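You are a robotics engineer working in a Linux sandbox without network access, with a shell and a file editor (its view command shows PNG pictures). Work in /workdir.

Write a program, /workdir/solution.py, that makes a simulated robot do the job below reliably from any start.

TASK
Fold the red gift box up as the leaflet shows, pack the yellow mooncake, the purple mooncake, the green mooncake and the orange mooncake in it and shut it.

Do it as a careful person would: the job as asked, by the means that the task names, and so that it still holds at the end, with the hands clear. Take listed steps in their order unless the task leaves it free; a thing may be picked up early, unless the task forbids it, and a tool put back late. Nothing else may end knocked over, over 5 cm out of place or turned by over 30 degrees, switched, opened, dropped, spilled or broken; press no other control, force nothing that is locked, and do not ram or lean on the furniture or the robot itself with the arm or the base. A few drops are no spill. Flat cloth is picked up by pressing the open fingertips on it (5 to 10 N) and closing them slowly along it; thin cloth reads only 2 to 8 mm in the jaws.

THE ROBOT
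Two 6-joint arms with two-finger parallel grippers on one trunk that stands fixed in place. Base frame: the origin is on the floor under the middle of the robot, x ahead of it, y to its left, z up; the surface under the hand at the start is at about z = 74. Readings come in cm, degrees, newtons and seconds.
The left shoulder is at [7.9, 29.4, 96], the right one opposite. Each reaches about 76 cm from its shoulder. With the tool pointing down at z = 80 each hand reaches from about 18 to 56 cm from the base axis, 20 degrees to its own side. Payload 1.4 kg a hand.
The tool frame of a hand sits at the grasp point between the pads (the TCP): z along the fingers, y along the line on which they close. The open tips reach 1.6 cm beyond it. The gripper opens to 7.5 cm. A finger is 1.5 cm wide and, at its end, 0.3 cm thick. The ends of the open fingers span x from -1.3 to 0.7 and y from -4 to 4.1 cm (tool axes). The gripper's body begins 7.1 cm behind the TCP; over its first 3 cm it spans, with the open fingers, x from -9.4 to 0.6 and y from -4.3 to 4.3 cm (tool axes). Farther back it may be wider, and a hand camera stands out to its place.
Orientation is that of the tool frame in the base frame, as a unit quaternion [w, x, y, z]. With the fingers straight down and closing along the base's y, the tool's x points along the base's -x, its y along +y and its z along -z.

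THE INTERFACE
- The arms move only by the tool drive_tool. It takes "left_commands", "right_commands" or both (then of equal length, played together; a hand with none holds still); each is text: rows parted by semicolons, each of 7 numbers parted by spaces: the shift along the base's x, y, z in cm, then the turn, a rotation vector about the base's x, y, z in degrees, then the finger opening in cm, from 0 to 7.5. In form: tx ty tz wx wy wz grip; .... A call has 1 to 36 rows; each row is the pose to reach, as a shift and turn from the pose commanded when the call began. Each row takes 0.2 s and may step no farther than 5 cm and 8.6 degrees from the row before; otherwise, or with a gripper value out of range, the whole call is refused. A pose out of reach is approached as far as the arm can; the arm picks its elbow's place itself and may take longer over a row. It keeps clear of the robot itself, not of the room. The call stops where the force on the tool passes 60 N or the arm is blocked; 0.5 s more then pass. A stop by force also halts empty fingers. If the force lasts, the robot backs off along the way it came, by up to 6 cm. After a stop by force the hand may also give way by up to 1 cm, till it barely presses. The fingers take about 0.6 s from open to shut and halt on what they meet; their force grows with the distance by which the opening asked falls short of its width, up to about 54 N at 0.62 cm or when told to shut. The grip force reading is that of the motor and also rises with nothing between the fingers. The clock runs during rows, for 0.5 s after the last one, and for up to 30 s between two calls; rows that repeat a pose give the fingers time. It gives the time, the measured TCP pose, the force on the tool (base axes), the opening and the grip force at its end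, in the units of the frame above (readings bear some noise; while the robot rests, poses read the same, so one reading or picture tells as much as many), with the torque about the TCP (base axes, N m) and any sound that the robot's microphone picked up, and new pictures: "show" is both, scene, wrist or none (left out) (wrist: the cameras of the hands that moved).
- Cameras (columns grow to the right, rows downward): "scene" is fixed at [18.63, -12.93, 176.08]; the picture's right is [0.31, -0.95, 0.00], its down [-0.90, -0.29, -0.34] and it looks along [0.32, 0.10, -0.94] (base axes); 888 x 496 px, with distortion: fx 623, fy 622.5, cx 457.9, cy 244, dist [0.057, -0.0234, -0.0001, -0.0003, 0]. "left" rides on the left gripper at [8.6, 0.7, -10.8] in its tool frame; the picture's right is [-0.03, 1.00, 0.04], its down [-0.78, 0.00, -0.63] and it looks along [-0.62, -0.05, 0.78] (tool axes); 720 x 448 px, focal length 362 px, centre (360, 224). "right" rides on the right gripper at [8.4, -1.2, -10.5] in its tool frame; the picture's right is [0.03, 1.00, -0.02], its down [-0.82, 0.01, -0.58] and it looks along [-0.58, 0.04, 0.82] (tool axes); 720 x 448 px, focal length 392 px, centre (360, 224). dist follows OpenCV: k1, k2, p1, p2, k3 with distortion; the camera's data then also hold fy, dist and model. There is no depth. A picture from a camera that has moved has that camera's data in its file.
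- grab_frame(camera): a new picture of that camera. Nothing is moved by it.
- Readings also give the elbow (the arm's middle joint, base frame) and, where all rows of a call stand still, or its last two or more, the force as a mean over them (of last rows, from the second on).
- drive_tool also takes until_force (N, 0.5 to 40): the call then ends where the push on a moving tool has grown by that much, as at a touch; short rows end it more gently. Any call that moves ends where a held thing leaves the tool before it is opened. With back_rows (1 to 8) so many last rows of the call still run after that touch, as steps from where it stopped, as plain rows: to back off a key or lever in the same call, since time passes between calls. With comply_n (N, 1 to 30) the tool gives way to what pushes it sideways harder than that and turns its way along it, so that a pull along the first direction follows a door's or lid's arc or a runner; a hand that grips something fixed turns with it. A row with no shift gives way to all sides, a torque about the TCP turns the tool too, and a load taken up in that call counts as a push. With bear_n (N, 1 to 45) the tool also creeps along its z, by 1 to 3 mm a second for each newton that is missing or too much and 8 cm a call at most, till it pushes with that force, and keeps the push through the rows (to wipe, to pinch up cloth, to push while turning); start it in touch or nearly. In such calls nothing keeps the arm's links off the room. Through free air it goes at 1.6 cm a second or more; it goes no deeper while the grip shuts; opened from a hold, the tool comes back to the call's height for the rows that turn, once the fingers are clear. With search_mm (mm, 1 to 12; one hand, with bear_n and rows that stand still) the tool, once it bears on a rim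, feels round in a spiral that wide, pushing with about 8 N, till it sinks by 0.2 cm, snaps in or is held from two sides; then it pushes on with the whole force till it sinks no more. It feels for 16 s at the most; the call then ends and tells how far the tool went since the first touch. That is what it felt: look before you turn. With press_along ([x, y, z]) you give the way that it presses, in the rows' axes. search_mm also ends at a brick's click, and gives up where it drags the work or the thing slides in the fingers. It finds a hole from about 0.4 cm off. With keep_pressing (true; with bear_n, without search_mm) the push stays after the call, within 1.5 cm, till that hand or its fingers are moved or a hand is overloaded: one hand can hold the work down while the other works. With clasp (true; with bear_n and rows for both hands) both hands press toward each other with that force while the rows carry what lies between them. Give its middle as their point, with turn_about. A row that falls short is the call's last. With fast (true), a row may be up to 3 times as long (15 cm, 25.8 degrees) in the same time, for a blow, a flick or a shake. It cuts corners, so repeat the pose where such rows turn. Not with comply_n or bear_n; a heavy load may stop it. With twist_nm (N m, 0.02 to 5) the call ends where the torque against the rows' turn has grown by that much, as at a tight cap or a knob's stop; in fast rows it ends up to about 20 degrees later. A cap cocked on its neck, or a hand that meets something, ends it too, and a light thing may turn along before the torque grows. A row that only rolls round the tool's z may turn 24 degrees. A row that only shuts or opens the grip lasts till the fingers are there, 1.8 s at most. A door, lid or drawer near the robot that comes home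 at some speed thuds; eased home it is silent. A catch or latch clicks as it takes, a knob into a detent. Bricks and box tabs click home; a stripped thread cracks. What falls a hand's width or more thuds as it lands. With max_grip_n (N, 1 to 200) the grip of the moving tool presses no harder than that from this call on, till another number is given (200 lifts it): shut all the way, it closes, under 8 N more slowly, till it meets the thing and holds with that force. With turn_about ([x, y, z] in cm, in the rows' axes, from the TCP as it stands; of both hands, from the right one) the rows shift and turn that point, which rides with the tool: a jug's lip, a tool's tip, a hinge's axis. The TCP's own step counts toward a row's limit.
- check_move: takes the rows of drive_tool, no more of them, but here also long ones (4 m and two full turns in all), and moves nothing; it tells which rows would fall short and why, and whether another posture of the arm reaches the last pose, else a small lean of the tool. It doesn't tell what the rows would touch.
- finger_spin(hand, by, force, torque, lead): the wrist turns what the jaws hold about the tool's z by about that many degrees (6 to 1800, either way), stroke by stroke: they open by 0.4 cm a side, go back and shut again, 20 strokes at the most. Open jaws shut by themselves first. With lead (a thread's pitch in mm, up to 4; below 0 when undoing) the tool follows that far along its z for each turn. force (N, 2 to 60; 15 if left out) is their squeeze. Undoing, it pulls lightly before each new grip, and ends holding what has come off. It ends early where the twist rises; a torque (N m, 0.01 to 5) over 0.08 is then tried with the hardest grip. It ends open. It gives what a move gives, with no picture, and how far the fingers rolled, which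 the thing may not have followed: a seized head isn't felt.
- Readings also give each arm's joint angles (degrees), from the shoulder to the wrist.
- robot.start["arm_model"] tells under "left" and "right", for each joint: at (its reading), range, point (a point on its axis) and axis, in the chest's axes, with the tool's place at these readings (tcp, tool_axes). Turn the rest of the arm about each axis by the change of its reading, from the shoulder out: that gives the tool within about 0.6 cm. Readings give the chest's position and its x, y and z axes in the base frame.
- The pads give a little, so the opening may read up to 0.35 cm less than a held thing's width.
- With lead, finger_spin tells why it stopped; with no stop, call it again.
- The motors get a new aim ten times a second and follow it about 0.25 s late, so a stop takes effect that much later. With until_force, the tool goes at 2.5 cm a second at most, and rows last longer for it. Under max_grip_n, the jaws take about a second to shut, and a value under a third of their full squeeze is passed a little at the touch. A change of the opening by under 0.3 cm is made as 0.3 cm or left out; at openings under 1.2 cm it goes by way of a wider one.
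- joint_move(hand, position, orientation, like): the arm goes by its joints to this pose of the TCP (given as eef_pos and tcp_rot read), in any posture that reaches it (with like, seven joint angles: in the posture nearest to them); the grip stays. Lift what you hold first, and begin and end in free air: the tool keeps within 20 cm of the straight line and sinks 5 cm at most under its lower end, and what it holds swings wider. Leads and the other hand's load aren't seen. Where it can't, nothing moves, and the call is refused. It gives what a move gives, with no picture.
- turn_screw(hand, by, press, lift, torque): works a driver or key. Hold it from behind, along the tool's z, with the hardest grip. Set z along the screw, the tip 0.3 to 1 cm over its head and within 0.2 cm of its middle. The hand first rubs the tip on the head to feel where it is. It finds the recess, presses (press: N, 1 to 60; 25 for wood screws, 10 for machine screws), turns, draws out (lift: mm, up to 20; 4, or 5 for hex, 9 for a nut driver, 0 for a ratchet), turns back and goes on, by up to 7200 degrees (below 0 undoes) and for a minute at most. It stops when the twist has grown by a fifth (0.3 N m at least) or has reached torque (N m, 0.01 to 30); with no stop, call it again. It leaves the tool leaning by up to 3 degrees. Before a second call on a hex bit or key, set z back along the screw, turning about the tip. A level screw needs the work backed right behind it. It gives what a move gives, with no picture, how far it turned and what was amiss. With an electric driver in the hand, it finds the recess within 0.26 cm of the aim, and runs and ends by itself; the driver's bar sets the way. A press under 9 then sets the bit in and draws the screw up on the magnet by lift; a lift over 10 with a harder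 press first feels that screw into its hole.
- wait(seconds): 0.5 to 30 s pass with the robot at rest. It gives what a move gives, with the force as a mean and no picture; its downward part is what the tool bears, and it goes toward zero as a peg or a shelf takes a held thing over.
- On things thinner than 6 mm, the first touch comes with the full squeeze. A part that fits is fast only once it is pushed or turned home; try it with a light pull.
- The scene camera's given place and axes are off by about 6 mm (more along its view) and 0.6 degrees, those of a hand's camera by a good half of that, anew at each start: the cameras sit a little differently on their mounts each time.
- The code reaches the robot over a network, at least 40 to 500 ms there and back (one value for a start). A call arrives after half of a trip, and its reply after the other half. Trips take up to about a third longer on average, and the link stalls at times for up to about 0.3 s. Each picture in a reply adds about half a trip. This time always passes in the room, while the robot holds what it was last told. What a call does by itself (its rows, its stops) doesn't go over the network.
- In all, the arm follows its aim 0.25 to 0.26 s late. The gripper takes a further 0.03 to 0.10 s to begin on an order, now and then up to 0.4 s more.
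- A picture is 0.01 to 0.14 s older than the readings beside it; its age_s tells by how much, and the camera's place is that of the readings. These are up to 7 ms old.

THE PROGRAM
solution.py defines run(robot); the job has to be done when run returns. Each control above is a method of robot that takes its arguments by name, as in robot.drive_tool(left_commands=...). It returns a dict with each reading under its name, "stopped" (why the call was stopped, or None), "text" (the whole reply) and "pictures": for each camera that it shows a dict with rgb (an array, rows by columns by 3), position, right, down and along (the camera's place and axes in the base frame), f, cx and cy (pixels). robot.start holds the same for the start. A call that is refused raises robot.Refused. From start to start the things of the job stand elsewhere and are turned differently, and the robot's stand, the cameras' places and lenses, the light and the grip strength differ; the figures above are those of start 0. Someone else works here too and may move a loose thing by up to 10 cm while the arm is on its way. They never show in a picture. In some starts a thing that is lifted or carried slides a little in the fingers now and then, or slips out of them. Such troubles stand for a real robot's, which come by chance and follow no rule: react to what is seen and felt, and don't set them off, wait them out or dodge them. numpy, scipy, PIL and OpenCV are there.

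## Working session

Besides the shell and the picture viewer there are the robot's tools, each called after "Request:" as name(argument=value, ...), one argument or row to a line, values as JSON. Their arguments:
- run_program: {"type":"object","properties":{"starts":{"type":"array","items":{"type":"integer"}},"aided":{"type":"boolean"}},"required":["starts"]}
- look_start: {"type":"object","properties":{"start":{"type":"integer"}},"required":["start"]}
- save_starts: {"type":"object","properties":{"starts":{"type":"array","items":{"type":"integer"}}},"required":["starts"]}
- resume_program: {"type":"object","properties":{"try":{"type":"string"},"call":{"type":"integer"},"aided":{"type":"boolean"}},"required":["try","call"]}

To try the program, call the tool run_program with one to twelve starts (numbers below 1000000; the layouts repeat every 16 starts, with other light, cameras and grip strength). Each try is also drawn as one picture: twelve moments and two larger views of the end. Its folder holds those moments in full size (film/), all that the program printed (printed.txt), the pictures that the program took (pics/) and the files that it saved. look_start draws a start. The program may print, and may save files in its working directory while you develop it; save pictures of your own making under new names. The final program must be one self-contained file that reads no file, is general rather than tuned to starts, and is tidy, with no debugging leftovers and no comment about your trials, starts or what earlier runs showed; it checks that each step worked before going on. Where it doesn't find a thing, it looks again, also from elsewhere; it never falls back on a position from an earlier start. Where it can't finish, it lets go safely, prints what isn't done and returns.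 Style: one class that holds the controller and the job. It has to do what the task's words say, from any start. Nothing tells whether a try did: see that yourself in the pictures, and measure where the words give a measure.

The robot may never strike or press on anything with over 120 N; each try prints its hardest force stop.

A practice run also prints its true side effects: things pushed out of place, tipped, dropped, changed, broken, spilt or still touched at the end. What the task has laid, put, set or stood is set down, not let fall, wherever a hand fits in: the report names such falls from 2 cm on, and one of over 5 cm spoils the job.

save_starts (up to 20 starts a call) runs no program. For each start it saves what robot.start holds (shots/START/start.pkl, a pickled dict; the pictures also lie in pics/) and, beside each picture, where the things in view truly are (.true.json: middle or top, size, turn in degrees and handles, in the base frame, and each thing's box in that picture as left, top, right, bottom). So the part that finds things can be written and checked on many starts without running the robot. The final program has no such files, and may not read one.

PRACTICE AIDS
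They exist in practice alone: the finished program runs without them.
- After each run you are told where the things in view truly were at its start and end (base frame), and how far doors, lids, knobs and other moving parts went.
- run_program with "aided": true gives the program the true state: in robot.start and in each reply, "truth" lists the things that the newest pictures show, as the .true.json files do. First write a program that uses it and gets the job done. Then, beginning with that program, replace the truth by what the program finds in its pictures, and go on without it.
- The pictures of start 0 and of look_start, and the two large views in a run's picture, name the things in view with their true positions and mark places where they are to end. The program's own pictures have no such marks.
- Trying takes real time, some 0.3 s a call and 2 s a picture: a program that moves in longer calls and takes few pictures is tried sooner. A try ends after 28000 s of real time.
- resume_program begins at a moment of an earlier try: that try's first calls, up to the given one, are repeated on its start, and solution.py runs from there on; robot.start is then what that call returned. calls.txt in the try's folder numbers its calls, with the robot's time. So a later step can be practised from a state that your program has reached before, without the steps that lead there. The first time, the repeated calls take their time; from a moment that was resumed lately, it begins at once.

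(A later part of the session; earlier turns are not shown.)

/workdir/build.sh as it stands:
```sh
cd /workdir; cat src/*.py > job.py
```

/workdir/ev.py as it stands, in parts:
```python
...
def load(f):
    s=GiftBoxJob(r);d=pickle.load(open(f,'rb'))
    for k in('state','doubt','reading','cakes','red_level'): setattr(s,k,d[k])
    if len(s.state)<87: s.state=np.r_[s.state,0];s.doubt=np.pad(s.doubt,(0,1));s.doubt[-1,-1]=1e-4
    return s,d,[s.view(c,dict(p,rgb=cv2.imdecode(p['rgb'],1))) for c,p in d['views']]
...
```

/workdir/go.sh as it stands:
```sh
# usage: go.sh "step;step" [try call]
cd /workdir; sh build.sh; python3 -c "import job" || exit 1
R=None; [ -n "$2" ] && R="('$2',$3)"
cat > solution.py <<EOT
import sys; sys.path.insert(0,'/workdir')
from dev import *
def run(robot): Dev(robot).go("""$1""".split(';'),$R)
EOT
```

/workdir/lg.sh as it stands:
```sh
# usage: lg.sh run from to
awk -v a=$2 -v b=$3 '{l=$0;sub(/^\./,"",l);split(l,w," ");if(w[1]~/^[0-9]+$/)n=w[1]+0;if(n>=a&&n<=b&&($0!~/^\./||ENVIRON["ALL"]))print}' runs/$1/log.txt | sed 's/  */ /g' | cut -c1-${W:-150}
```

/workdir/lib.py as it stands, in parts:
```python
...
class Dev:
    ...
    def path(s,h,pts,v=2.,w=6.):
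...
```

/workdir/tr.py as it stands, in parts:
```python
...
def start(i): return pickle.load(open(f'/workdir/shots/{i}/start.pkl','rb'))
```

View /workdir/runs/112_start21/film.png

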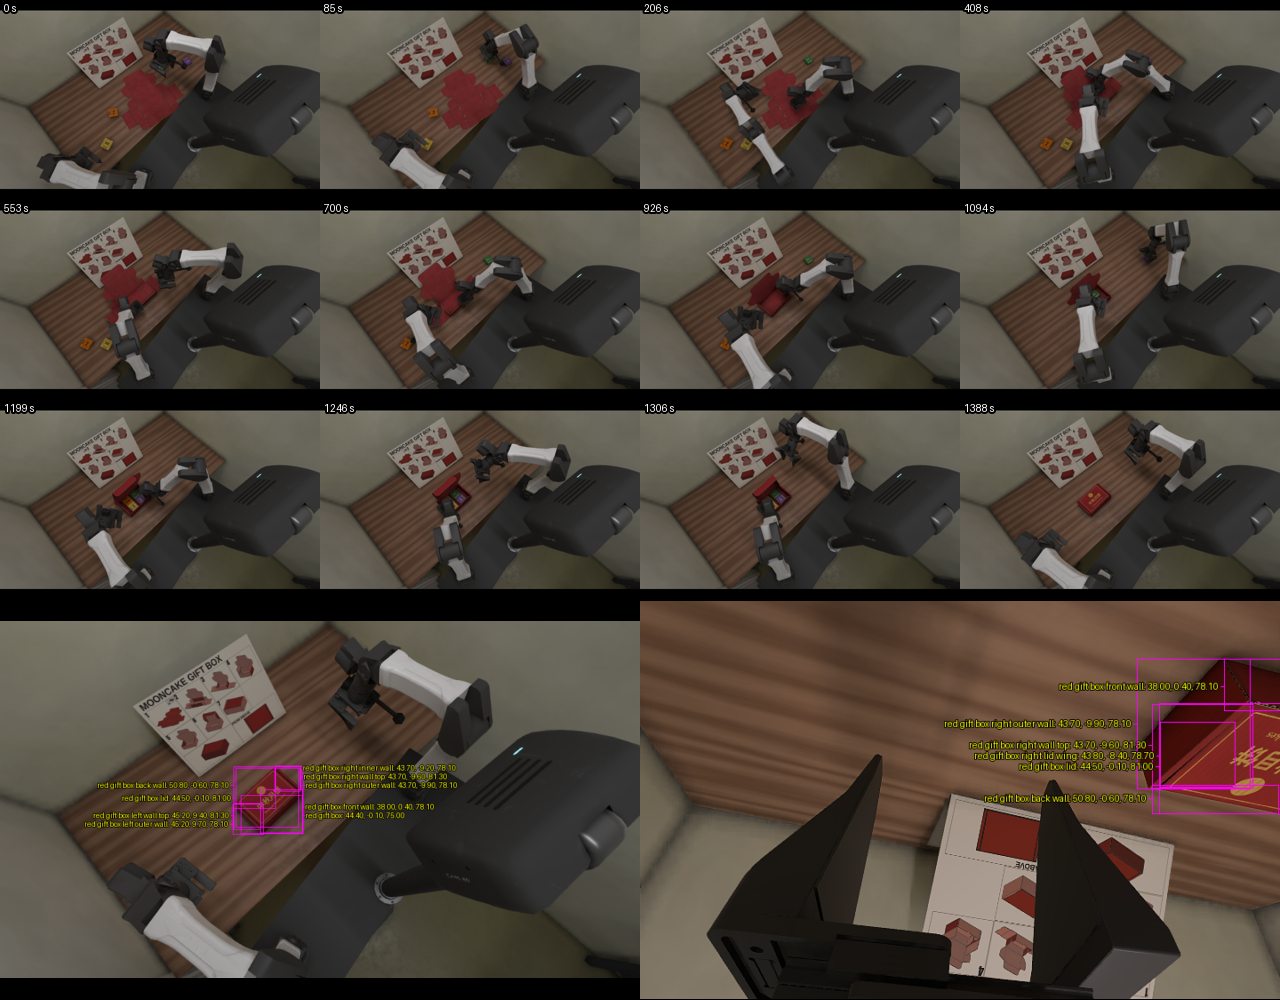

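```bash
cd /workdir && ls runs/112_start21 | head; cat runs/112_start21/printed.txt | cut -c1-200 | head; grep -n "max_grip_n\": 4\|max_grip_n=4\|max_grip_n" runs/112_start21/calls.txt | cut -c1-200 | head -5; sed -n 1,3p runs/112_start21/calls.txt | cut -c1-250
```

```text
calls.txt
film
film.png
pics
printed.txt
solution.py
1 3.7 s drive_tool
2 8.1 s drive_tool
3 8.2 s grab_frame
```

```bash
cd /workdir && awk '$2>960{printf "%s:%s%s ", $1, int($2), substr($4,1,1)}' runs/112_start21/calls.txt | cut -c1-3000; echo; python3 - <<'E'
import pickle,glob
d=pickle.load(open(sorted(glob.glob('runs/102_start14/at*.pkl'))[-1],'rb'))
for k,v in d['T'].items():
    if 'cake' in k: print(v)
E
sed -n 140,310p src/a_head.py | grep -n "FLOOR_X\b.*=\|TUCK\|RIDGE\|WING" | head -20
```

```text
545:960d 546:961d 547:962d 548:963d 549:964d 550:966d 551:969d 552:971d 553:973d 554:974d 555:977d 556:977g 557:979d 558:979g 559:981d 560:982d 561:982d 562:983d 563:984d 564:984g 565:986d 566:987d 567:987d 568:988d 569:990d 570:993d 571:994d 572:996d 573:998d 574:998g 575:998g 576:1001d 577:1009d 578:1009d 579:1010d 580:1011d 581:1012d 582:1015d 583:1015d 584:1018d 585:1020d 586:1022d 587:1023d 588:1025d 589:1025g 590:1027d 591:1027g 592:1029d 593:1030d 594:1030d 595:1031d 596:1032g 597:1033d 598:1034d 599:1035d 600:1036d 601:1037d 602:1038d 603:1041d 604:1043d 605:1044d 606:1047d 607:1047g 608:1047g 609:1051d 610:1055d 611:1056d 612:1057d 613:1058d 614:1058d 615:1061d 616:1062d 617:1064d 618:1066d 619:1068d 620:1069d 621:1071d 622:1071g 623:1074d 624:1074g 625:1078d 626:1079d 627:1080d 628:1081d 629:1082d 630:1082g 631:1084d 632:1084d 633:1086d 634:1089d 635:1090d 636:1092d 637:1094d 638:1094g 639:1094g 640:1098d 641:1105d 642:1106d 643:1106d 644:1107d 645:1108d 646:1111d 647:1112d 648:1113d 649:1113d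 650:1114d 651:1116d 652:1118d 653:1120d 654:1121d 655:1124d 656:1124g 657:1127d 658:1127g 659:1127g 660:1131d 661:1133d 662:1133d 663:1134d 664:1135d 665:1137d 666:1139d 667:1139d 668:1140g 669:1140g 670:1143d 671:1145d 672:1146d 673:1147d 674:1147d 675:1149d 676:1155d 677:1161w 678:1163d 679:1166d 680:1169d 681:1169g 682:1170g 683:1172d 684:1174d 685:1175d 686:1176d 687:1176d 688:1179d 689:1184d 690:1190w 691:1192d 692:1195d 693:1199d 694:1199g 695:1199g 696:1201d 697:1203d 698:1204d 699:1205d 700:1207d 701:1208d 702:1209d 703:1220w 704:1222d 705:1224d 706:1224g 707:1224g 708:1227d 709:1227g 710:1227g 711:1231d 712:1234d 713:1234g 714:1234g 715:1236d 716:1238d 717:1239d 718:1239d 719:1240d 720:1242d 721:1244d 722:1245d 723:1245g 724:1245g 725:1248d 726:1250d 727:1250d 728:1251d 729:1253d 730:1259d 731:1265w 732:1267d 733:1270d 734:1273d 735:1273g 736:1274g 737:1276d 738:1278d 739:1279d 740:1280d 741:1281d 742:1282d 743:1283d 744:1293w 745:1296d 746:1298d 747:1298g 748:1298g 749:1301d 750:1301g 751:1301g 752:1305d 753:1305g 754:1305g 755:1309d 756:1312d 757:1312g 758:1312g 759:1315d 760:1316d 761:1317d 762:1318d 763:1319d 764:1322d 765:1323d 766:1323g 767:1323g 768:1326d 769:1328d 770:1329d 771:1330d 772:1331d 773:1332d 774:1334d 775:1335d 776:1336d 777:1337d 778:1338d 779:1339d 780:1340d 781:1341d 782:1341d 783:1342d 784:1343d 785:1344d 786:1345d 787:1346d 788:1347d 789:1349d 790:1350d 791:1351d 792:1352d 793:1353d 794:1355d 795:1356d 796:1357d 797:1358d 798:1369w 799:1372d 800:1374d 801:1374g 802:1374g 803:1379d 804:1382d 805:1386d 806:1386d 807:1387d 

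{'name': 'yellow mooncake', 'centre': [47.9, 5.2, 75.1], 'size': [5.8, 5.8, 2.5], 'yaw': 101.0, 'tilt': 0, 'foot_top_z': [73.8, 76.3]}
{'name': 'purple mooncake', 'centre': [53.7, 5.7, 75.1], 'size': [5.8, 5.8, 2.5], 'yaw': -169.0, 'tilt': 0, 'foot_top_z': [73.8, 76.3]}
{'name': 'green mooncake', 'centre': [49.7, -3.7, 75.1], 'size': [5.8, 5.8, 2.5], 'yaw': -170.0, 'tilt': 0, 'foot_top_z': [73.8, 76.3]}
{'name': 'orange mooncake', 'centre': [55.6, -2.1, 75.1], 'size': [5.8, 5.8, 2.5], 'yaw': 11.0, 'tilt': 0, 'foot_top_z': [73.8, 76.3]}
13:FLOOR_X, FLOOR_Y, WALL = 6.4, 9.8, 6.3
15:LID_Y, LID, WING, TUCK = 8.76, 12.5, 5.35, 5.8
16:RIDGE = FLOOR_X + WALL + LID
41:    corner = [(end + TUCK - 2.8 + 2.8 * sin(a), 5.45 + 2.8 * cos(a)) for a in (0, 30, 60, 90)]
45:                     (18.1, LID_Y + WING), (22.6, LID_Y + WING), (24.6, LID_Y)])
```

```bash
cd /workdir && W=170 sh lg.sh 102_start14 785 870 | head -70
```

```text
 786 OBS rs 0.86 0.5,-0.0,-0.2,0.3 fw=89 bw=90 tf=64 lfe=90 lbe=90 llw=98 low=89 lwt=87(90) liw=93 rfe=90 rbe=90 rlw=98 row=89 rwt=87(91) riw=93(89) 0.3s
 787 let_go l -4.3,10.1,10.7 e -0.2,0.3,-0.1 w2.6 box(43.2 1.8 73.6 2 t0)
== s.close_box() from call 787 t 1352.4
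-- tuck the lid in 787 
 791 OBS ls 0.82 0.4,-0.0,-0.2,0.2 fw=89 bw=89 tf=64? lfe=90 lbe=90 llw=99? low=89 lwt=87 liw=93 rfe=90 rbe=90 rlw=96 row=89 rwt=87(91) riw=93(89) 0.3s
 793 hold_rim r -4.0,9.4,7.7 e -0.2,-0.1,-0.1 w3.0 
 794 settle r -4.0,9.4,7.6 e -0.2,-0.1,-0.2 w3.0 
 795 settle r -3.8,9.5,7.7 e 0.0,0.0,-0.1 w3.0 
 796 hold_rim r -3.8,9.7,6.2 e 0.0,0.3,-0.7 w3.0 
 799 OBS ls 0.81 0.4,0.0,-0.2,0.2 fw=89 bw=89 tf=65? lfe=90 lbe=90 llw=101?(97) low=89 lwt=87 liw=93 rfe=90 rbe=90 rlw=95 row=89 rwt=87(91) riw=93(89) 0.3s
 800 travel l 6.4,0.5,21.0 e 0.2,0.2,-0.8 w5.1 LIM4 
 801 shut_lid l 5.8,-0.7,19.9 e -0.2,0.2,-0.5 w5.1 tf=72
 802 steer l 5.8,-0.8,19.8 e -0.2,0.2,-0.4 w5.1 lid=2 tf=70
 803 steer l 4.3,-0.8,19.3 e 0.1,0.2,-0.5 w5.1 lid=8
 804 steer l 2.8,-1.1,18.9 e 0.4,-0.1,-0.1 w5.1 bw=91 lid=11
 805 steer l 1.2,-1.2,18.1 e 0.3,-0.2,0.0 w5.1 lid=16 tf=77
 806 steer l -0.3,-1.3,17.0 e 0.3,-0.3,0.1 w5.1 lid=20 tf=82
 807 steer l -1.5,-1.3,16.3 e 0.4,-0.3,0.7 w5.1 lid=26 tf=76
 808 steer l -3.5,-1.1,13.9 e -0.5,-0.1,-0.3 w5.1 lid=43 tf=68
 809 steer l -4.3,-1.0,12.6 e -0.4,-0.0,-0.3 w5.1 lid=51
 810 steer l -4.3,-0.9,12.3 e -0.5,0.1,-0.4 w4.8 tf=73
 811 steer l -4.1,-0.8,12.2 e -0.3,0.2,-0.3 w4.8 tf=79
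 812 steer l -3.6,-0.8,12.3 e 0.2,0.2,-0.0 w4.5 tf=90
 813 steer l -3.6,-0.8,12.1 e -0.0,0.2,-0.0 w4.2 tf=94
 814 steer l -3.3,-0.8,12.1 e 0.2,0.2,0.2 w4.2 tf=102
 815 steer l -2.3,-1.1,12.6 e 1.1,-0.1,0.9 w3.9 box(44.2 1.7 73.6 3 t0) lid=47 tf=104
 816 steer l -2.3,-1.2,12.4 e 1.0,-0.2,0.8 w3.6 tf=108
 817 steer l -2.7,-1.2,11.9 e 0.7,-0.2,0.7 w3.7 lid=50
 818 steer l -3.4,-1.2,11.3 e 0.4,-0.2,0.6 w3.7 lid=54 tf=104
 819 steer l -4.4,-1.1,9.2 e -0.4,-0.1,-1.0 w3.6 lid=67 tf=92
 820 steer l -4.5,-1.1,8.9 e -0.3,-0.1,-0.8 w3.6 
 821 steer l -4.4,-0.9,8.6 e 0.0,0.1,-0.4 w3.9 
 822 steer l -4.5,-1.0,8.3 e 0.1,-0.0,-0.3 w4.0 lid=71
 823 steer l -5.6,-0.8,7.3 e -0.6,0.2,-0.8 w4.0 lid=78 tf=66
 824 steer l -6.4,-0.6,6.6 e -1.0,0.4,-1.0 w4.0 lid=83
 825 steer l -6.7,-0.5,6.7 e -1.0,0.5,-0.7 w4.3 tf=62
 826 steer l -6.7,-0.6,6.9 e -0.8,0.4,-0.3 w4.6 tf=59
 827 steer l -6.7,-0.6,7.2 e -0.6,0.4,0.0 w4.6 
 828 steer l -6.7,-0.6,7.1 e -0.6,0.4,0.3 w4.5 lid=86 tf=56
 829 shut_lid l -6.7,-0.5,6.6 e -0.6,0.5,-0.0 w4.5 fw=91 tf=42
 831 let_go l -6.4,0.3,14.2 e 0.2,-0.2,-0.1 w4.6 lid=55 tf=51
 834 OBS ls 0.83 0.3,-0.1,-0.2,-1.2 fw=89 bw=90 lid=56 tf=55(51) lfe=90 lbe=90 llw=101?(97) low=89 lwt=87 liw=93 rfe=90 rbe=90 rlw=95? row=89 rwt=87(91) riw=93(89) 1.1s
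-- tuck the lid in 834 AGAIN1
 836 shut_lid l -4.3,-0.7,12.3 e 0.2,0.3,-0.5 w5.2 tf=54
 837 steer l -4.8,-0.5,11.4 e -0.3,0.5,-1.1 w5.2 lid=59
 838 steer l -4.8,-0.6,11.5 e -0.4,0.4,-1.2 w5.2 
 839 steer l -4.5,-1.0,12.3 e -0.2,0.0,-0.4 w5.2 lid=56
 840 steer l -3.9,-1.2,12.9 e 0.3,-0.2,0.2 w5.2 
 841 steer l -3.9,-1.2,12.8 e 0.2,-0.2,0.1 w5.2 
 842 steer l -4.0,-1.0,12.9 e 0.0,0.0,0.0 w5.2 
 843 steer l -3.9,-1.0,12.9 e 0.1,0.0,0.0 w5.2 
 844 steer l -3.9,-1.1,12.8 e 0.0,-0.1,-0.1 w4.9 
 845 steer l -4.1,-1.0,12.8 e -0.2,0.0,0.0 w4.9 
 846 steer l -4.0,-0.9,12.6 e -0.2,0.1,0.1 w4.6 tf=62
 847 steer l -3.7,-0.9,12.5 e 0.0,0.1,0.2 w4.6 box(44.6 1.7 73.6 3 t0) lid=58 tf=68
 848 steer l -2.8,-1.2,12.5 e 0.8,-0.2,0.5 w4.3 box(45.5 1.6 73.6 5 t0)
 849 steer l -2.6,-1.3,12.5 e 0.9,-0.3,0.6 w4.0 box(45.9 1.6 73.6 6 t0) lid=60
 850 steer l -2.8,-1.4,12.3 e 0.6,-0.4,0.6 w4.0 
 851 steer l -2.7,-1.3,12.2 e 0.6,-0.3,0.6 w3.6 box(46.4 1.6 73.6 6 t0) lid=62
 852 steer l -2.6,-1.3,12.0 e 0.9,-0.3,0.8 w3.6 
 853 steer l -3.1,-1.2,11.4 e 0.6,-0.2,0.7 w3.6 lid=65
 854 steer l -4.0,-0.7,9.6 e -0.0,0.3,-0.6 w3.6 lid=71
 855 steer l -4.1,-0.7,9.0 e 0.1,0.3,-0.6 w3.9 lid=73
 856 steer l -4.3,-0.8,8.7 e 0.1,0.2,-0.4 w3.9 
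 857 steer l -4.3,-0.8,8.2 e 0.2,0.2,-0.4 w3.9 lid=77
 858 steer l -6.3,-0.7,6.3 e -1.4,0.3,-1.8 w3.9 lid=82 tf=64
 859 steer l -7.0,-0.7,6.2 e -1.6,0.3,-1.4 w4.2 box(47.2 1.6 73.6 7 t0) lid=78
 860 steer l -6.5,-0.8,6.7 e -0.7,0.2,-0.7 w4.2 box(47.8 1.6 73.6 9 t0) tf=67
 861 steer l -6.6,-0.7,6.6 e -0.7,0.3,-0.6 w4.5 tf=70
 862 steer l -6.7,-0.7,6.8 e -0.6,0.3,-0.4 w4.5 
```

```bash
cd /workdir && sh go.sh "s.view('scene')"
```

```text
(no output)
```

Request:
resume_program(
  try="112_start21",
  call=659,
  aided=true,
)

```text
start 21: the program ran to its end; ended at 1127 s after 1 calls; force stops 0; side effects: moon lotus broken; picture: runs/113_start21/film.png
truly, at the start (base frame, cm): red gift box middle [32.4, -5.8, 75.0], turned -108.0 degrees; yellow mooncake middle [38.5, 33.1, 76.0], turned -167.0 degrees; red gift box inside top [32.7, -5.9, 75.1], turned -108.0 degrees; purple mooncake middle [34.0, -49.9, 76.0], turned 70.0 degrees; green mooncake middle [47.4, -32.9, 76.0], turned -75.0 degrees; orange mooncake middle [50.1, 15.8, 76.0], turned 141.0 degrees; red gift box right wall top middle [27.2, -21.5, 75.0], turned to 0.0 degrees (shut 90.0, open 0.0); red gift box right back ear middle [37.5, -20.5, 75.0], turned to 0.0 degrees (shut 90.0, open 0.0); red gift box right outer wall middle [28.3, -18.2, 75.0], turned to 0.0 degrees (shut 90.0, open 0.0); red gift box right inner wall middle [26.2, -24.7, 75.0], turned to 0.0 degrees (shut 90.0, open 0.0); red gift box right lid wing middle [47.1, -22.2, 75.0], turned to 0.0 degrees (shut 90.0, open 0.0); red gift box right front ear middle [19.6, -14.6, 75.0], turned to -0.0 degrees (shut 90.0, open 0.0); red gift box back wall middle [41.5, -8.8, 75.0], turned to -0.0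 degrees (shut 90.0, open 0.0); red gift box lid middle [50.4, -11.7, 75.0], turned to -0.0 degrees (shut 90.0, open 0.0); red gift box front wall middle [23.3, -2.9, 75.0], turned to 0.0 degrees (shut 90.0, open 0.0); red gift box left inner wall middle [38.5, 13.1, 75.0], turned to 0.0 degrees (shut 90.0, open 0.0)
truly, at the end (base frame, cm): red gift box middle [44.3, 0.3, 75.0], turned -93.0 degrees; yellow mooncake middle [42.1, 4.3, 76.3], turned 176.0 degrees; red gift box inside top [44.7, 0.2, 75.1], turned -93.0 degrees; purple mooncake middle [41.6, -3.3, 76.3], turned -3.0 degrees; green mooncake middle [47.4, -3.4, 76.3], turned -93.0 degrees; orange mooncake middle [47.9, 3.8, 76.3], turned 86.0 degrees; red gift box right wall top middle [43.7, -9.2, 81.3], turned to 92.7 degrees (shut 90.0, open 0.0); red gift box right front ear middle [40.2, -9.0, 78.0], turned to 89.6 degrees (shut 90.0, open 0.0); red gift box front wall middle [37.9, 0.7, 78.1], turned to 89.2 degrees (shut 90.0, open 0.0); red gift box right inner wall middle [43.8, -8.9, 78.1], turned to 86.7 degrees (shut 90.0, open 0.0); red gift box right outer wall middle [43.7, -9.6, 78.1], turned to 89.6 degrees (shut 90.0, open 0.0); red gift box right lid wing middle [50.3, -11.2, 87.6], turned to 0.0 degrees (shut 90.0, open 0.0); red gift box lid middle [50.9, -0.1, 87.5], turned to -0.6 degrees (shut 90.0, open 0.0); red gift box tuck flap middle [51.1, -0.1, 96.5], turned to 0.1 degrees (shut 90.0, open 0.0); red gift box back wall middle [50.7, -0.1, 78.1], turned to 89.2 degrees (shut 90.0, open 0.0); red gift box left wall top middle [44.9, 9.8, 81.3], turned to 90.1 degrees (shut 90.0, open 0.0)
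truly, parts that move: red gift box right wall top turns from 90 (shut) to 0 (open) degrees: 0 at the start, -0.1 to 95 on the way, 92.7 at the end; red gift box right back ear turns from 90 (shut) to 0 (open) degrees: 0 at the start, 0 to 147.1 on the way, 89.6 at the end; red gift box right outer wall turns from 90 (shut) to 0 (open) degrees: 0 at the start, -0.1 to 90.5 on the way, 89.6 at the end; red gift box right inner wall turns from 90 (shut) to 0 (open) degrees: 0 at the start, -0.1 to 140.3 on the way, 86.7 at the end; red gift box right lid wing turns from 90 (shut) to 0 (open) degrees: 0 at the start, 0 to 0 on the way, 0 at the end; red gift box right front ear turns from 90 (shut) to 0 (open) degrees: -0 at the start, -6.3 to 153.1 on the way, 89.6 at the end; red gift box back wall turns from 90 (shut) to 0 (open) degrees: -0 at the start, -0 to 119.5 on the way, 89.2 at the end; red gift box lid turns from 90 (shut) to 0 (open) degrees: -0 at the start, -2.9 to 3.8 on the way, -0.6 at the end
```

Request:
resume_program(
  try="112_start21",
  call=608,
  aided=true,
)

```text
start 21: the program ran to its end; ended at 1048 s after 1 calls; force stops 0; side effects: moon lotus broken; moon lotus is still touched; picture: runs/114_start21/film.png
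truly, at the start (base frame, cm): red gift box middle [32.4, -5.8, 75.0], turned -108.0 degrees; yellow mooncake middle [38.5, 33.1, 76.0], turned -167.0 degrees; red gift box inside top [32.7, -5.9, 75.1], turned -108.0 degrees; purple mooncake middle [34.0, -49.9, 76.0], turned 70.0 degrees; green mooncake middle [47.4, -32.9, 76.0], turned -75.0 degrees; orange mooncake middle [50.1, 15.8, 76.0], turned 141.0 degrees; red gift box right wall top middle [27.2, -21.5, 75.0], turned to 0.0 degrees (shut 90.0, open 0.0); red gift box right back ear middle [37.5, -20.5, 75.0], turned to 0.0 degrees (shut 90.0, open 0.0); red gift box right outer wall middle [28.3, -18.2, 75.0], turned to 0.0 degrees (shut 90.0, open 0.0); red gift box right inner wall middle [26.2, -24.7, 75.0], turned to 0.0 degrees (shut 90.0, open 0.0); red gift box right lid wing middle [47.1, -22.2, 75.0], turned to 0.0 degrees (shut 90.0, open 0.0); red gift box right front ear middle [19.6, -14.6, 75.0], turned to -0.0 degrees (shut 90.0, open 0.0); red gift box back wall middle [41.5, -8.8, 75.0], turned to -0.0 degrees (shut 90.0, open 0.0); red gift box lid middle [50.4, -11.7, 75.0], turned to -0.0 degrees (shut 90.0, open 0.0); red gift box front wall middle [23.3, -2.9, 75.0], turned to 0.0 degrees (shut 90.0, open 0.0); red gift box left inner wall middle [38.5, 13.1, 75.0], turned to 0.0 degrees (shut 90.0, open 0.0)
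truly, at the end (base frame, cm): red gift box middle [44.1, 0.3, 75.0], turned -93.0 degrees; yellow mooncake middle [38.3, 33.4, 80.1], turned -167.0 degrees; red gift box inside top [44.5, 0.3, 75.1], turned -93.0 degrees; purple mooncake middle [34.0, -49.9, 76.0], turned 70.0 degrees; green mooncake middle [47.2, -3.3, 76.3], turned -93.0 degrees; orange mooncake middle [47.4, 4.0, 76.3], turned 85.0 degrees; red gift box right wall top middle [43.6, -9.2, 81.3], turned to 92.7 degrees (shut 90.0, open 0.0); red gift box right front ear middle [40.0, -9.0, 78.0], turned to 89.6 degrees (shut 90.0, open 0.0); red gift box front wall middle [37.6, 0.6, 78.1], turned to 89.1 degrees (shut 90.0, open 0.0); red gift box right inner wall middle [43.6, -8.8, 78.1], turned to 86.7 degrees (shut 90.0, open 0.0); red gift box right lid wing middle [50.2, -11.0, 87.6], turned to 0.0 degrees (shut 90.0, open 0.0); red gift box right outer wall middle [43.6, -9.5, 78.1], turned to 89.6 degrees (shut 90.0, open 0.0); red gift box tuck flap middle [50.9, 0.0, 96.5], turned to 0.1 degrees (shut 90.0, open 0.0); red gift box lid middle [50.7, 0.0, 87.5], turned to -0.6 degrees (shut 90.0, open 0.0); red gift box left outer wall middle [44.5, 10.2, 78.1], turned to 89.6 degrees (shut 90.0, open 0.0); red gift box left wall top middle [44.5, 9.8, 81.3], turned to 90.1 degrees (shut 90.0, open 0.0)
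truly, parts that move: red gift box right wall top turns from 90 (shut) to 0 (open) degrees: 0 at the start, -0.1 to 95 on the way, 92.7 at the end; red gift box right back ear turns from 90 (shut) to 0 (open) degrees: 0 at the start, 0 to 147.1 on the way, 89.6 at the end; red gift box right outer wall turns from 90 (shut) to 0 (open) degrees: 0 at the start, -0.1 to 90.5 on the way, 89.6 at the end; red gift box right inner wall turns from 90 (shut) to 0 (open) degrees: 0 at the start, -0.1 to 140.3 on the way, 86.7 at the end; red gift box right lid wing turns from 90 (shut) to 0 (open) degrees: 0 at the start, 0 to 0 on the way, 0 at the end; red gift box right front ear turns from 90 (shut) to 0 (open) degrees: -0 at the start, -6.3 to 153.1 on the way, 89.6 at the end; red gift box back wall turns from 90 (shut) to 0 (open) degrees: -0 at the start, -0 to 119.5 on the way, 89.1 at the end; red gift box lid turns from 90 (shut) to 0 (open) degrees: -0 at the start, -2.9 to 3.8 on the way, -0.6 at the end
```

Request:
resume_program(
  try="112_start21",
  call=596,
  aided=true,
)

```text
start 21: the program ran to its end; ended at 1032 s after 1 calls; force stops 0; side effects: none; picture: runs/115_start21/film.png
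truly, at the start (base frame, cm): red gift box middle [32.4, -5.8, 75.0], turned -108.0 degrees; yellow mooncake middle [38.5, 33.1, 76.0], turned -167.0 degrees; red gift box inside top [32.7, -5.9, 75.1], turned -108.0 degrees; purple mooncake middle [34.0, -49.9, 76.0], turned 70.0 degrees; green mooncake middle [47.4, -32.9, 76.0], turned -75.0 degrees; orange mooncake middle [50.1, 15.8, 76.0], turned 141.0 degrees; red gift box right wall top middle [27.2, -21.5, 75.0], turned to 0.0 degrees (shut 90.0, open 0.0); red gift box right back ear middle [37.5, -20.5, 75.0], turned to 0.0 degrees (shut 90.0, open 0.0); red gift box right outer wall middle [28.3, -18.2, 75.0], turned to 0.0 degrees (shut 90.0, open 0.0); red gift box right inner wall middle [26.2, -24.7, 75.0], turned to 0.0 degrees (shut 90.0, open 0.0); red gift box right lid wing middle [47.1, -22.2, 75.0], turned to 0.0 degrees (shut 90.0, open 0.0); red gift box right front ear middle [19.6, -14.6, 75.0], turned to -0.0 degrees (shut 90.0, open 0.0); red gift box back wall middle [41.5, -8.8, 75.0], turned to -0.0 degrees (shut 90.0, open 0.0); red gift box lid middle [50.4, -11.7, 75.0], turned to -0.0 degrees (shut 90.0, open 0.0); red gift box front wall middle [23.3, -2.9, 75.0], turned to 0.0 degrees (shut 90.0, open 0.0); red gift box left inner wall middle [38.5, 13.1, 75.0], turned to 0.0 degrees (shut 90.0, open 0.0)
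truly, at the end (base frame, cm): red gift box middle [44.1, 0.3, 75.0], turned -93.0 degrees; yellow mooncake middle [38.5, 33.1, 76.0], turned -167.0 degrees; red gift box inside top [44.5, 0.3, 75.1], turned -93.0 degrees; green mooncake middle [47.2, -3.3, 76.3], turned -93.0 degrees; orange mooncake middle [47.4, 4.0, 76.3], turned 85.0 degrees; red gift box front wall middle [37.6, 0.6, 78.1], turned to 89.1 degrees (shut 90.0, open 0.0); red gift box right wall top middle [43.6, -9.2, 81.3], turned to 92.7 degrees (shut 90.0, open 0.0); red gift box lid middle [50.7, 0.0, 87.5], turned to -0.6 degrees (shut 90.0, open 0.0); red gift box right inner wall middle [43.6, -8.8, 78.1], turned to 86.7 degrees (shut 90.0, open 0.0); red gift box right outer wall middle [43.6, -9.5, 78.1], turned to 89.6 degrees (shut 90.0, open 0.0); red gift box left wall top middle [44.5, 9.8, 81.3], turned to 90.1 degrees (shut 90.0, open 0.0); red gift box right lid wing middle [50.2, -11.0, 87.6], turned to 0.0 degrees (shut 90.0, open 0.0); red gift box tuck flap middle [50.9, 0.0, 96.5], turned to 0.1 degrees (shut 90.0, open 0.0); red gift box back wall middle [50.5, 0.0, 78.1], turned to 89.1 degrees (shut 90.0, open 0.0); red gift box left inner wall middle [44.5, 9.4, 78.2], turned to 89.2 degrees (shut 90.0, open 0.0); red gift box left outer wall middle [44.5, 10.2, 78.1], turned to 89.6 degrees (shut 90.0, open 0.0)
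truly, parts that move: red gift box right wall top turns from 90 (shut) to 0 (open) degrees: 0 at the start, -0.1 to 95 on the way, 92.7 at the end; red gift box right back ear turns from 90 (shut) to 0 (open) degrees: 0 at the start, 0 to 147.1 on the way, 89.6 at the end; red gift box right outer wall turns from 90 (shut) to 0 (open) degrees: 0 at the start, -0.1 to 90.5 on the way, 89.6 at the end; red gift box right inner wall turns from 90 (shut) to 0 (open) degrees: 0 at the start, -0.1 to 140.3 on the way, 86.7 at the end; red gift box right lid wing turns from 90 (shut) to 0 (open) degrees: 0 at the start, 0 to 0 on the way, 0 at the end; red gift box right front ear turns from 90 (shut) to 0 (open) degrees: -0 at the start, -6.3 to 153.1 on the way, 89.6 at the end; red gift box back wall turns from 90 (shut) to 0 (open) degrees: -0 at the start, -0 to 119.5 on the way, 89.1 at the end; red gift box lid turns from 90 (shut) to 0 (open) degrees: -0 at the start, -2.9 to 3.8 on the way, -0.6 at the end
```

```bash
cd /workdir && cat > solution.py <<'E'
import sys; sys.path.insert(0,'/workdir')
import cv2, dev
def run(robot):
    r=robot.grab_frame(camera='left')
    cv2.imwrite('l.png',r['pictures']['left']['rgb'][...,::-1])
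    print(robot.start['text'])
E
```

```text
(no output)
```

Request:
resume_program(
  try="112_start21",
  call=602,
)

```text
start 21: the program ran to its end; ended at 1039 s after 1 calls; force stops 0; side effects: none; picture: runs/116_start21/film.png
truly, at the start (base frame, cm): red gift box middle [32.4, -5.8, 75.0], turned -108.0 degrees; yellow mooncake middle [38.5, 33.1, 76.0], turned -167.0 degrees; red gift box inside top [32.7, -5.9, 75.1], turned -108.0 degrees; purple mooncake middle [34.0, -49.9, 76.0], turned 70.0 degrees; green mooncake middle [47.4, -32.9, 76.0], turned -75.0 degrees; orange mooncake middle [50.1, 15.8, 76.0], turned 141.0 degrees; red gift box right wall top middle [27.2, -21.5, 75.0], turned to 0.0 degrees (shut 90.0, open 0.0); red gift box right back ear middle [37.5, -20.5, 75.0], turned to 0.0 degrees (shut 90.0, open 0.0); red gift box right outer wall middle [28.3, -18.2, 75.0], turned to 0.0 degrees (shut 90.0, open 0.0); red gift box right inner wall middle [26.2, -24.7, 75.0], turned to 0.0 degrees (shut 90.0, open 0.0); red gift box right lid wing middle [47.1, -22.2, 75.0], turned to 0.0 degrees (shut 90.0, open 0.0); red gift box right front ear middle [19.6, -14.6, 75.0], turned to -0.0 degrees (shut 90.0, open 0.0); red gift box back wall middle [41.5, -8.8, 75.0], turned to -0.0 degrees (shut 90.0, open 0.0); red gift box lid middle [50.4, -11.7, 75.0], turned to -0.0 degrees (shut 90.0, open 0.0); red gift box front wall middle [23.3, -2.9, 75.0], turned to 0.0 degrees (shut 90.0, open 0.0); red gift box left inner wall middle [38.5, 13.1, 75.0], turned to 0.0 degrees (shut 90.0, open 0.0)
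truly, at the end (base frame, cm): red gift box middle [44.1, 0.3, 75.0], turned -93.0 degrees; yellow mooncake middle [38.5, 33.1, 76.0], turned -167.0 degrees; red gift box inside top [44.5, 0.3, 75.1], turned -93.0 degrees; green mooncake middle [47.2, -3.3, 76.3], turned -93.0 degrees; orange mooncake middle [47.4, 4.0, 76.3], turned 85.0 degrees; red gift box front wall middle [37.6, 0.6, 78.1], turned to 89.1 degrees (shut 90.0, open 0.0); red gift box right wall top middle [43.6, -9.2, 81.3], turned to 92.7 degrees (shut 90.0, open 0.0); red gift box lid middle [50.7, 0.0, 87.5], turned to -0.6 degrees (shut 90.0, open 0.0); red gift box right inner wall middle [43.6, -8.8, 78.1], turned to 86.7 degrees (shut 90.0, open 0.0); red gift box right outer wall middle [43.6, -9.5, 78.1], turned to 89.6 degrees (shut 90.0, open 0.0); red gift box left wall top middle [44.5, 9.8, 81.3], turned to 90.1 degrees (shut 90.0, open 0.0); red gift box right lid wing middle [50.2, -11.0, 87.6], turned to 0.0 degrees (shut 90.0, open 0.0); red gift box tuck flap middle [50.9, 0.0, 96.5], turned to 0.1 degrees (shut 90.0, open 0.0); red gift box back wall middle [50.5, 0.0, 78.1], turned to 89.1 degrees (shut 90.0, open 0.0); red gift box left inner wall middle [44.5, 9.4, 78.2], turned to 89.2 degrees (shut 90.0, open 0.0); red gift box left outer wall middle [44.5, 10.2, 78.1], turned to 89.6 degrees (shut 90.0, open 0.0)
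truly, parts that move: red gift box right wall top turns from 90 (shut) to 0 (open) degrees: 0 at the start, 0 to 92.7 on the way, 92.7 at the end; red gift box right back ear turns from 90 (shut) to 0 (open) degrees: 0 at the start, 0 to 0 on the way, 0 at the end; red gift box right outer wall turns from 90 (shut) to 0 (open) degrees: 0 at the start, 0 to 89.6 on the way, 89.6 at the end; red gift box right inner wall turns from 90 (shut) to 0 (open) degrees: 0 at the start, 0 to 86.7 on the way, 86.7 at the end; red gift box right lid wing turns from 90 (shut) to 0 (open) degrees: 0 at the start, 0 to 0 on the way, 0 at the end; red gift box right front ear turns from 90 (shut) to 0 (open) degrees: -0 at the start, -0 to -0 on the way, -0 at the end; red gift box back wall turns from 90 (shut) to 0 (open) degrees: -0 at the start, -0 to 89.1 on the way, 89.1 at the end; red gift box lid turns from 90 (shut) to 0 (open) degrees: -0 at the start, -0.6 to -0 on the way, -0.6 at the end
t: 1038.4
left_eef_pos: [37.93, 33.39, 77.18]
left_tcp_rot: [0.198, -0.083, 0.976, 0.029]
left_wrist_force: [0.1, -0.5, 1.3]
left_torque: [0.03, 0.02, 0.02]
left_width: 7.51
left_gripper_force: 0.1
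left_joint angles: [-4.9, 20.3, 0.0, 135.1, 1.7, 93.3, 4.1]
left_elbow: [17.1, 31.0, 120.79]
right_eef_pos: [38.81, -1.05, 88.03]
right_tcp_rot: [0.177, 0.093, 0.98, 0.013]
right_wrist_force: [-3.9, -2.4, -1.3]
right_torque: [0.02, -0.06, 0.02]
right_width: 7.51
right_gripper_force: 0.1
right_joint angles: [42.3, 31.1, 0.0, 87.2, 46.7, 104.0, 51.3]
right_elbow: [17.6, -19.49, 118.61]
left joints allow a turn about the tool's z of: [130.0, -120.0]
chest position: [0.01, 0.01, 96.0]
chest axes: [[1.0, 0.0, 0.0], [0.0, 1.0, 0.0], [0.0, 0.0, 1.0]]
```

```bash
cd /workdir && cat > solution.py <<'E'
import sys; sys.path.insert(0,'/workdir')
import cv2, dev
def run(robot):
    for i in range(2):
        r=robot.drive_tool(left_commands=';'.join(['0 0 0 0 0 0 0']*5),max_grip_n=4)
        print(r['t'],r['left_width'],r['left_gripper_force'],r['left_eef_pos'],r['stopped'])
E
```

```text
(no output)
```

Request:
resume_program(
  try="112_start21",
  call=602,
)

```text
start 21: the program ran to its end; ended at 1044 s after 2 calls; force stops 0; side effects: moon lotus broken; moon lotus is still touched; picture: runs/117_start21/film.png
truly, at the start (base frame, cm): red gift box middle [32.4, -5.8, 75.0], turned -108.0 degrees; yellow mooncake middle [38.5, 33.1, 76.0], turned -167.0 degrees; red gift box inside top [32.7, -5.9, 75.1], turned -108.0 degrees; purple mooncake middle [34.0, -49.9, 76.0], turned 70.0 degrees; green mooncake middle [47.4, -32.9, 76.0], turned -75.0 degrees; orange mooncake middle [50.1, 15.8, 76.0], turned 141.0 degrees; red gift box right wall top middle [27.2, -21.5, 75.0], turned to 0.0 degrees (shut 90.0, open 0.0); red gift box right back ear middle [37.5, -20.5, 75.0], turned to 0.0 degrees (shut 90.0, open 0.0); red gift box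 right outer wall middle [28.3, -18.2, 75.0], turned to 0.0 degrees (shut 90.0, open 0.0); red gift box right inner wall middle [26.2, -24.7, 75.0], turned to 0.0 degrees (shut 90.0, open 0.0); red gift box right lid wing middle [47.1, -22.2, 75.0], turned to 0.0 degrees (shut 90.0, open 0.0); red gift box right front ear middle [19.6, -14.6, 75.0], turned to -0.0 degrees (shut 90.0, open 0.0); red gift box back wall middle [41.5, -8.8, 75.0], turned to -0.0 degrees (shut 90.0, open 0.0); red gift box lid middle [50.4, -11.7, 75.0], turned to -0.0 degrees (shut 90.0, open 0.0); red gift box front wall middle [23.3, -2.9, 75.0], turned to 0.0 degrees (shut 90.0, open 0.0); red gift box left inner wall middle [38.5, 13.1, 75.0], turned to 0.0 degrees (shut 90.0, open 0.0)
truly, at the end (base frame, cm): red gift box middle [44.1, 0.3, 75.0], turned -93.0 degrees; yellow mooncake middle [38.5, 33.4, 76.0], turned -167.0 degrees; red gift box inside top [44.5, 0.3, 75.1], turned -93.0 degrees; green mooncake middle [47.2, -3.3, 76.3], turned -93.0 degrees; orange mooncake middle [47.4, 4.0, 76.3], turned 85.0 degrees; red gift box front wall middle [37.6, 0.6, 78.1], turned to 89.1 degrees (shut 90.0, open 0.0); red gift box right wall top middle [43.6, -9.2, 81.3], turned to 92.7 degrees (shut 90.0, open 0.0); red gift box lid middle [50.7, 0.0, 87.5], turned to -0.6 degrees (shut 90.0, open 0.0); red gift box right inner wall middle [43.6, -8.8, 78.1], turned to 86.7 degrees (shut 90.0, open 0.0); red gift box right outer wall middle [43.6, -9.5, 78.1], turned to 89.6 degrees (shut 90.0, open 0.0); red gift box left wall top middle [44.5, 9.8, 81.3], turned to 90.1 degrees (shut 90.0, open 0.0); red gift box right lid wing middle [50.2, -11.0, 87.6], turned to 0.0 degrees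 (shut 90.0, open 0.0); red gift box tuck flap middle [50.9, 0.0, 96.5], turned to 0.1 degrees (shut 90.0, open 0.0); red gift box back wall middle [50.5, 0.0, 78.1], turned to 89.1 degrees (shut 90.0, open 0.0); red gift box left inner wall middle [44.5, 9.4, 78.2], turned to 89.2 degrees (shut 90.0, open 0.0); red gift box left outer wall middle [44.5, 10.2, 78.1], turned to 89.6 degrees (shut 90.0, open 0.0)
truly, parts that move: red gift box right wall top turns from 90 (shut) to 0 (open) degrees: 0 at the start, 0 to 92.7 on the way, 92.7 at the end; red gift box right back ear turns from 90 (shut) to 0 (open) degrees: 0 at the start, 0 to 0 on the way, 0 at the end; red gift box right outer wall turns from 90 (shut) to 0 (open) degrees: 0 at the start, 0 to 89.6 on the way, 89.6 at the end; red gift box right inner wall turns from 90 (shut) to 0 (open) degrees: 0 at the start, 0 to 86.7 on the way, 86.7 at the end; red gift box right lid wing turns from 90 (shut) to 0 (open) degrees: 0 at the start, 0 to 0 on the way, 0 at the end; red gift box right front ear turns from 90 (shut) to 0 (open) degrees: -0 at the start, -0 to -0 on the way, -0 at the end; red gift box back wall turns from 90 (shut) to 0 (open) degrees: -0 at the start, -0 to 89.1 on the way, 89.1 at the end; red gift box lid turns from 90 (shut) to 0 (open) degrees: -0 at the start, -0.6 to -0 on the way, -0.6 at the end
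1041.9 5.19 6.8 [38.05, 33.34, 77.09] None
1043.5 5.19 7.4 [38.05, 33.34, 77.09] None
```

```bash
cd /workdir && cat > solution.py <<'E'
import sys; sys.path.insert(0,'/workdir')
import cv2, dev
def run(robot):
    print([(e['name'],e['size']) for e in robot.grab_frame(camera='left')['truth'] if 'cake' in e['name']])
    def d(g,n,**k):
        r=robot.drive_tool(left_commands=';'.join(['0 0 0 0 0 0 %g'%g]*n),**k)
        print(g,k,r['t'],r['left_width'],r['left_gripper_force'],r['stopped'])
    for f in (1,1,1.5,2,2,2.5):
        d(0,5,max_grip_n=f);d(0,5,max_grip_n=f);d(7.5,3)
    d(0,5,max_grip_n=1)
    for f in (1,2,3,4): d(0,5,max_grip_n=f)
E
```

```text
(no output)
```

Request:
resume_program(
  try="112_start21",
  call=602,
  aided=true,
)

```text
start 21: the program ran to its end; ended at 1084 s after 24 calls; force stops 0; side effects: moon lotus broken; moon lotus is still touched; picture: runs/118_start21/film.png
truly, at the start (base frame, cm): red gift box middle [32.4, -5.8, 75.0], turned -108.0 degrees; yellow mooncake middle [38.5, 33.1, 76.0], turned -167.0 degrees; red gift box inside top [32.7, -5.9, 75.1], turned -108.0 degrees; purple mooncake middle [34.0, -49.9, 76.0], turned 70.0 degrees; green mooncake middle [47.4, -32.9, 76.0], turned -75.0 degrees; orange mooncake middle [50.1, 15.8, 76.0], turned 141.0 degrees; red gift box right wall top middle [27.2, -21.5, 75.0], turned to 0.0 degrees (shut 90.0, open 0.0); red gift box right back ear middle [37.5, -20.5, 75.0], turned to 0.0 degrees (shut 90.0, open 0.0); red gift box right outer wall middle [28.3, -18.2, 75.0], turned to 0.0 degrees (shut 90.0, open 0.0); red gift box right inner wall middle [26.2, -24.7, 75.0], turned to 0.0 degrees (shut 90.0, open 0.0); red gift box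 right lid wing middle [47.1, -22.2, 75.0], turned to 0.0 degrees (shut 90.0, open 0.0); red gift box right front ear middle [19.6, -14.6, 75.0], turned to -0.0 degrees (shut 90.0, open 0.0); red gift box back wall middle [41.5, -8.8, 75.0], turned to -0.0 degrees (shut 90.0, open 0.0); red gift box lid middle [50.4, -11.7, 75.0], turned to -0.0 degrees (shut 90.0, open 0.0); red gift box front wall middle [23.3, -2.9, 75.0], turned to 0.0 degrees (shut 90.0, open 0.0); red gift box left inner wall middle [38.5, 13.1, 75.0], turned to 0.0 degrees (shut 90.0, open 0.0)
truly, at the end (base frame, cm): red gift box middle [44.1, 0.3, 75.0], turned -93.0 degrees; yellow mooncake middle [38.4, 33.4, 76.0], turned -167.0 degrees; red gift box inside top [44.5, 0.3, 75.1], turned -93.0 degrees; purple mooncake middle [34.0, -49.9, 76.0], turned 70.0 degrees; green mooncake middle [47.2, -3.3, 76.3], turned -93.0 degrees; orange mooncake middle [47.4, 4.0, 76.3], turned 85.0 degrees; red gift box front wall middle [37.6, 0.6, 78.1], turned to 89.1 degrees (shut 90.0, open 0.0); red gift box right wall top middle [43.6, -9.2, 81.3], turned to 92.7 degrees (shut 90.0, open 0.0); red gift box lid middle [50.7, 0.0, 87.5], turned to -0.6 degrees (shut 90.0, open 0.0); red gift box right inner wall middle [43.6, -8.8, 78.1], turned to 86.7 degrees (shut 90.0, open 0.0); red gift box right outer wall middle [43.6, -9.5, 78.1], turned to 89.6 degrees (shut 90.0, open 0.0); red gift box left wall top middle [44.5, 9.8, 81.3], turned to 90.1 degrees (shut 90.0, open 0.0); red gift box right lid wing middle [50.2, -11.0, 87.6], turned to 0.0 degrees (shut 90.0, open 0.0); red gift box tuck flap middle [50.9, 0.0, 96.5], turned to 0.1 degrees (shut 90.0, open 0.0); red gift box back wall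 middle [50.5, 0.0, 78.1], turned to 89.1 degrees (shut 90.0, open 0.0); red gift box left inner wall middle [44.5, 9.4, 78.2], turned to 89.2 degrees (shut 90.0, open 0.0)
truly, parts that move: red gift box right wall top turns from 90 (shut) to 0 (open) degrees: 0 at the start, 0 to 92.7 on the way, 92.7 at the end; red gift box right back ear turns from 90 (shut) to 0 (open) degrees: 0 at the start, 0 to 0 on the way, 0 at the end; red gift box right outer wall turns from 90 (shut) to 0 (open) degrees: 0 at the start, 0 to 89.6 on the way, 89.6 at the end; red gift box right inner wall turns from 90 (shut) to 0 (open) degrees: 0 at the start, 0 to 86.7 on the way, 86.7 at the end; red gift box right lid wing turns from 90 (shut) to 0 (open) degrees: 0 at the start, 0 to 0 on the way, 0 at the end; red gift box right front ear turns from 90 (shut) to 0 (open) degrees: -0 at the start, -0 to -0 on the way, -0 at the end; red gift box back wall turns from 90 (shut) to 0 (open) degrees: -0 at the start, -0 to 89.1 on the way, 89.1 at the end; red gift box lid turns from 90 (shut) to 0 (open) degrees: -0 at the start, -0.6 to -0 on the way, -0.6 at the end
[('yellow mooncake', [5.8, 5.8, 2.4]), ('green mooncake', [5.8, 5.8, 2.4]), ('orange mooncake', [5.8, 5.8, 2.4])]
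0 {'max_grip_n': 1} 1041.1 5.74 2.5 None
0 {'max_grip_n': 1} 1042.7 5.74 2.4 None
7.5 {} 1044.1 7.51 0.0 None
0 {'max_grip_n': 1} 1046.9 5.74 2.2 None
0 {'max_grip_n': 1} 1048.5 5.74 1.9 None
7.5 {} 1049.9 7.51 0.0 None
0 {'max_grip_n': 1.5} 1053.1 5.74 2.0 None
0 {'max_grip_n': 1.5} 1054.7 5.74 1.8 None
7.5 {} 1056.1 7.51 0.1 None
0 {'max_grip_n': 2} 1058.9 5.74 2.5 None
0 {'max_grip_n': 2} 1060.5 5.74 2.0 None
7.5 {} 1061.9 7.51 0.1 None
0 {'max_grip_n': 2} 1064.7 5.74 2.3 None
0 {'max_grip_n': 2} 1066.3 5.74 2.1 None
7.5 {} 1067.9 7.51 0.0 None
0 {'max_grip_n': 2.5} 1070.8 5.74 2.0 None
0 {'max_grip_n': 2.5} 1072.4 5.74 2.4 None
7.5 {} 1073.8 7.51 0.1 None
0 {'max_grip_n': 1} 1076.6 5.74 2.3 None
0 {'max_grip_n': 1} 1078.2 5.74 2.7 None
0 {'max_grip_n': 2} 1079.8 5.74 2.3 None
0 {'max_grip_n': 3} 1081.4 5.74 1.5 None
0 {'max_grip_n': 4} 1083.5 4.96 15.3 None
```

```bash
cd /workdir && python3 - <<'E'
import glob,re,pickle
for d in sorted(glob.glob('runs/09[6-9]_*')+glob.glob('runs/10[0-2]_*')):
    try: L=open(d+'/log.txt').read().split('\n')
    except: continue
    at=sorted(glob.glob(d+'/at*.pkl'))
    if not at: continue
    T=pickle.load(open(at[-1],'rb'))['T'];sz=[v['size'][0] for k,v in T.items() if 'cake' in k]
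    w=[]
    for i,l in enumerate(L[:-2]):
        if 'squeeze' in l and 'squeeze' in L[i+1] and 'pick' in L[i+2]:
            w.append(l.split()[2]+'/'.join(re.search(r' w([\d.]+)',x)[1] for x in L[i:i+3:2]))
    if w: print(d[5:],sz[0],*w)
E
```

```text
096_start14 5.8 l5.5/5.5 r5.7/5.7 l5.4/5.4 r5.7/5.7
096_start3 5.6 r5.5/5.5 l5.5/5.5 r5.5/5.5
096_start4 5.3 l5.2/5.2 r5.2/5.2 r5.2/5.2 l5.2/5.2
097_start0 5.3 r5.2/5.2 l5.2/5.2 r5.2/5.2 l5.3/5.3
097_start10 5.2 r5.2/5.2 r5.2/5.2 l5.2/5.2 l5.2/5.2 l5.2/5.2 r5.2/5.2 l5.2/5.2 r5.2/5.2
097_start12 5.3 r5.3/5.3 l5.3/5.3 l5.3/5.3 r5.3/5.3
097_start14 5.8 l5.4/5.4 r5.6/5.6 l5.5/5.4 r5.5/5.5 l5.5/5.5 r5.6/5.6
097_start2 5.7 l5.6/5.6 l5.6/5.6 r5.6/5.6 r5.6/5.6 l5.6/5.6 r5.6/5.6 l5.6/5.6 r5.6/5.6
097_start3 5.6 r5.5/5.5 l5.5/5.5 r5.5/5.5 l5.5/5.5
097_start4 5.3 l5.2/5.2 r5.2/5.2 r5.2/5.2 l5.3/5.3
097_start5 5.8 r5.8/5.8 l5.8/5.8
097_start6 5.3 l5.2/5.2 r5.2/5.2 l5.2/5.2 r5.2/5.2 l5.2/5.2 r5.2/5.2 l5.2/5.2 r5.2/5.2
097_start7 5.8 l5.8/5.8 l5.8/5.8 l5.8/5.8
098_start0 5.3 r5.2/5.2 l5.2/5.2 r5.2/5.2 l5.2/5.2 r5.2/5.2 l5.2/5.2 r5.2/5.2
098_start1 5.4 r5.3/5.3 l5.3/5.3
098_start11 5.4 r5.3/5.3 l5.3/5.3 l5.3/5.3 r5.3/5.3 l5.3/5.3 r5.3/5.3 l5.3/5.3 r5.3/5.3
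098_start12 5.3 r5.3/5.3 l5.3/5.3 l5.3/5.3 r5.3/5.3
098_start13 5.4 l5.3/5.3 r5.4/5.4 l5.3/5.3 r5.3/5.3
098_start14 5.8 l5.4/5.4 r5.7/5.7 l5.5/5.5 r5.7/5.7
098_start15 5.8 r5.7/5.7 l5.7/5.7 l5.7/5.7 l5.7/5.7
098_start2 5.7 l5.6/5.6 l5.6/5.6 r5.6/5.6 r5.6/5.6
098_start3 5.6 r5.5/5.5 l5.5/5.5 r5.5/5.5
098_start5 5.8 r5.8/5.8 l5.8/5.8
098_start7 5.8 l5.8/5.8 l5.8/5.8 l5.8/5.8Traceback (most recent call last):
  File "<stdin>", line 7, in <module>
EOFError: Ran out of input
```

```bash
cd /workdir && cat > solution.py <<'E'
import sys; sys.path.insert(0,'/workdir')
import cv2, dev, numpy as np
def run(robot):
    def d(rows,**k):
        r=robot.drive_tool(left_commands=';'.join(rows),**k)
        t=[e for e in robot.grab_frame(camera='left')['truth'] if 'yellow' in e['name']]
        print(k,r['left_width'],r['left_gripper_force'],r['stopped'],t and (np.subtract(t[0]['centre'],r['left_eef_pos']).round(1),t[0]['tilt']))
    for f in (1,2,3):
        d(['0 0 0 0 0 0 0']*5,max_grip_n=f)
        d(['0 0 %g 0 0 0 0'%z for z in np.arange(1,13)*.7])
        for _ in range(2): d(['%g %g %g 0 %g %g 0'%(a,a*1.5,abs(a)*1.5,-3*a,6*a) for a in (1,2,3,4,3,2,1,0,-1,-2,-3,-4,-3,-2,-1,0)])
        d(['0 0 %g 0 0 0 0'%-z for z in np.arange(1,13)*.7])
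        d(['0 0 0 0 0 0 7.5']*3)
E
```

```text
(no output)
```

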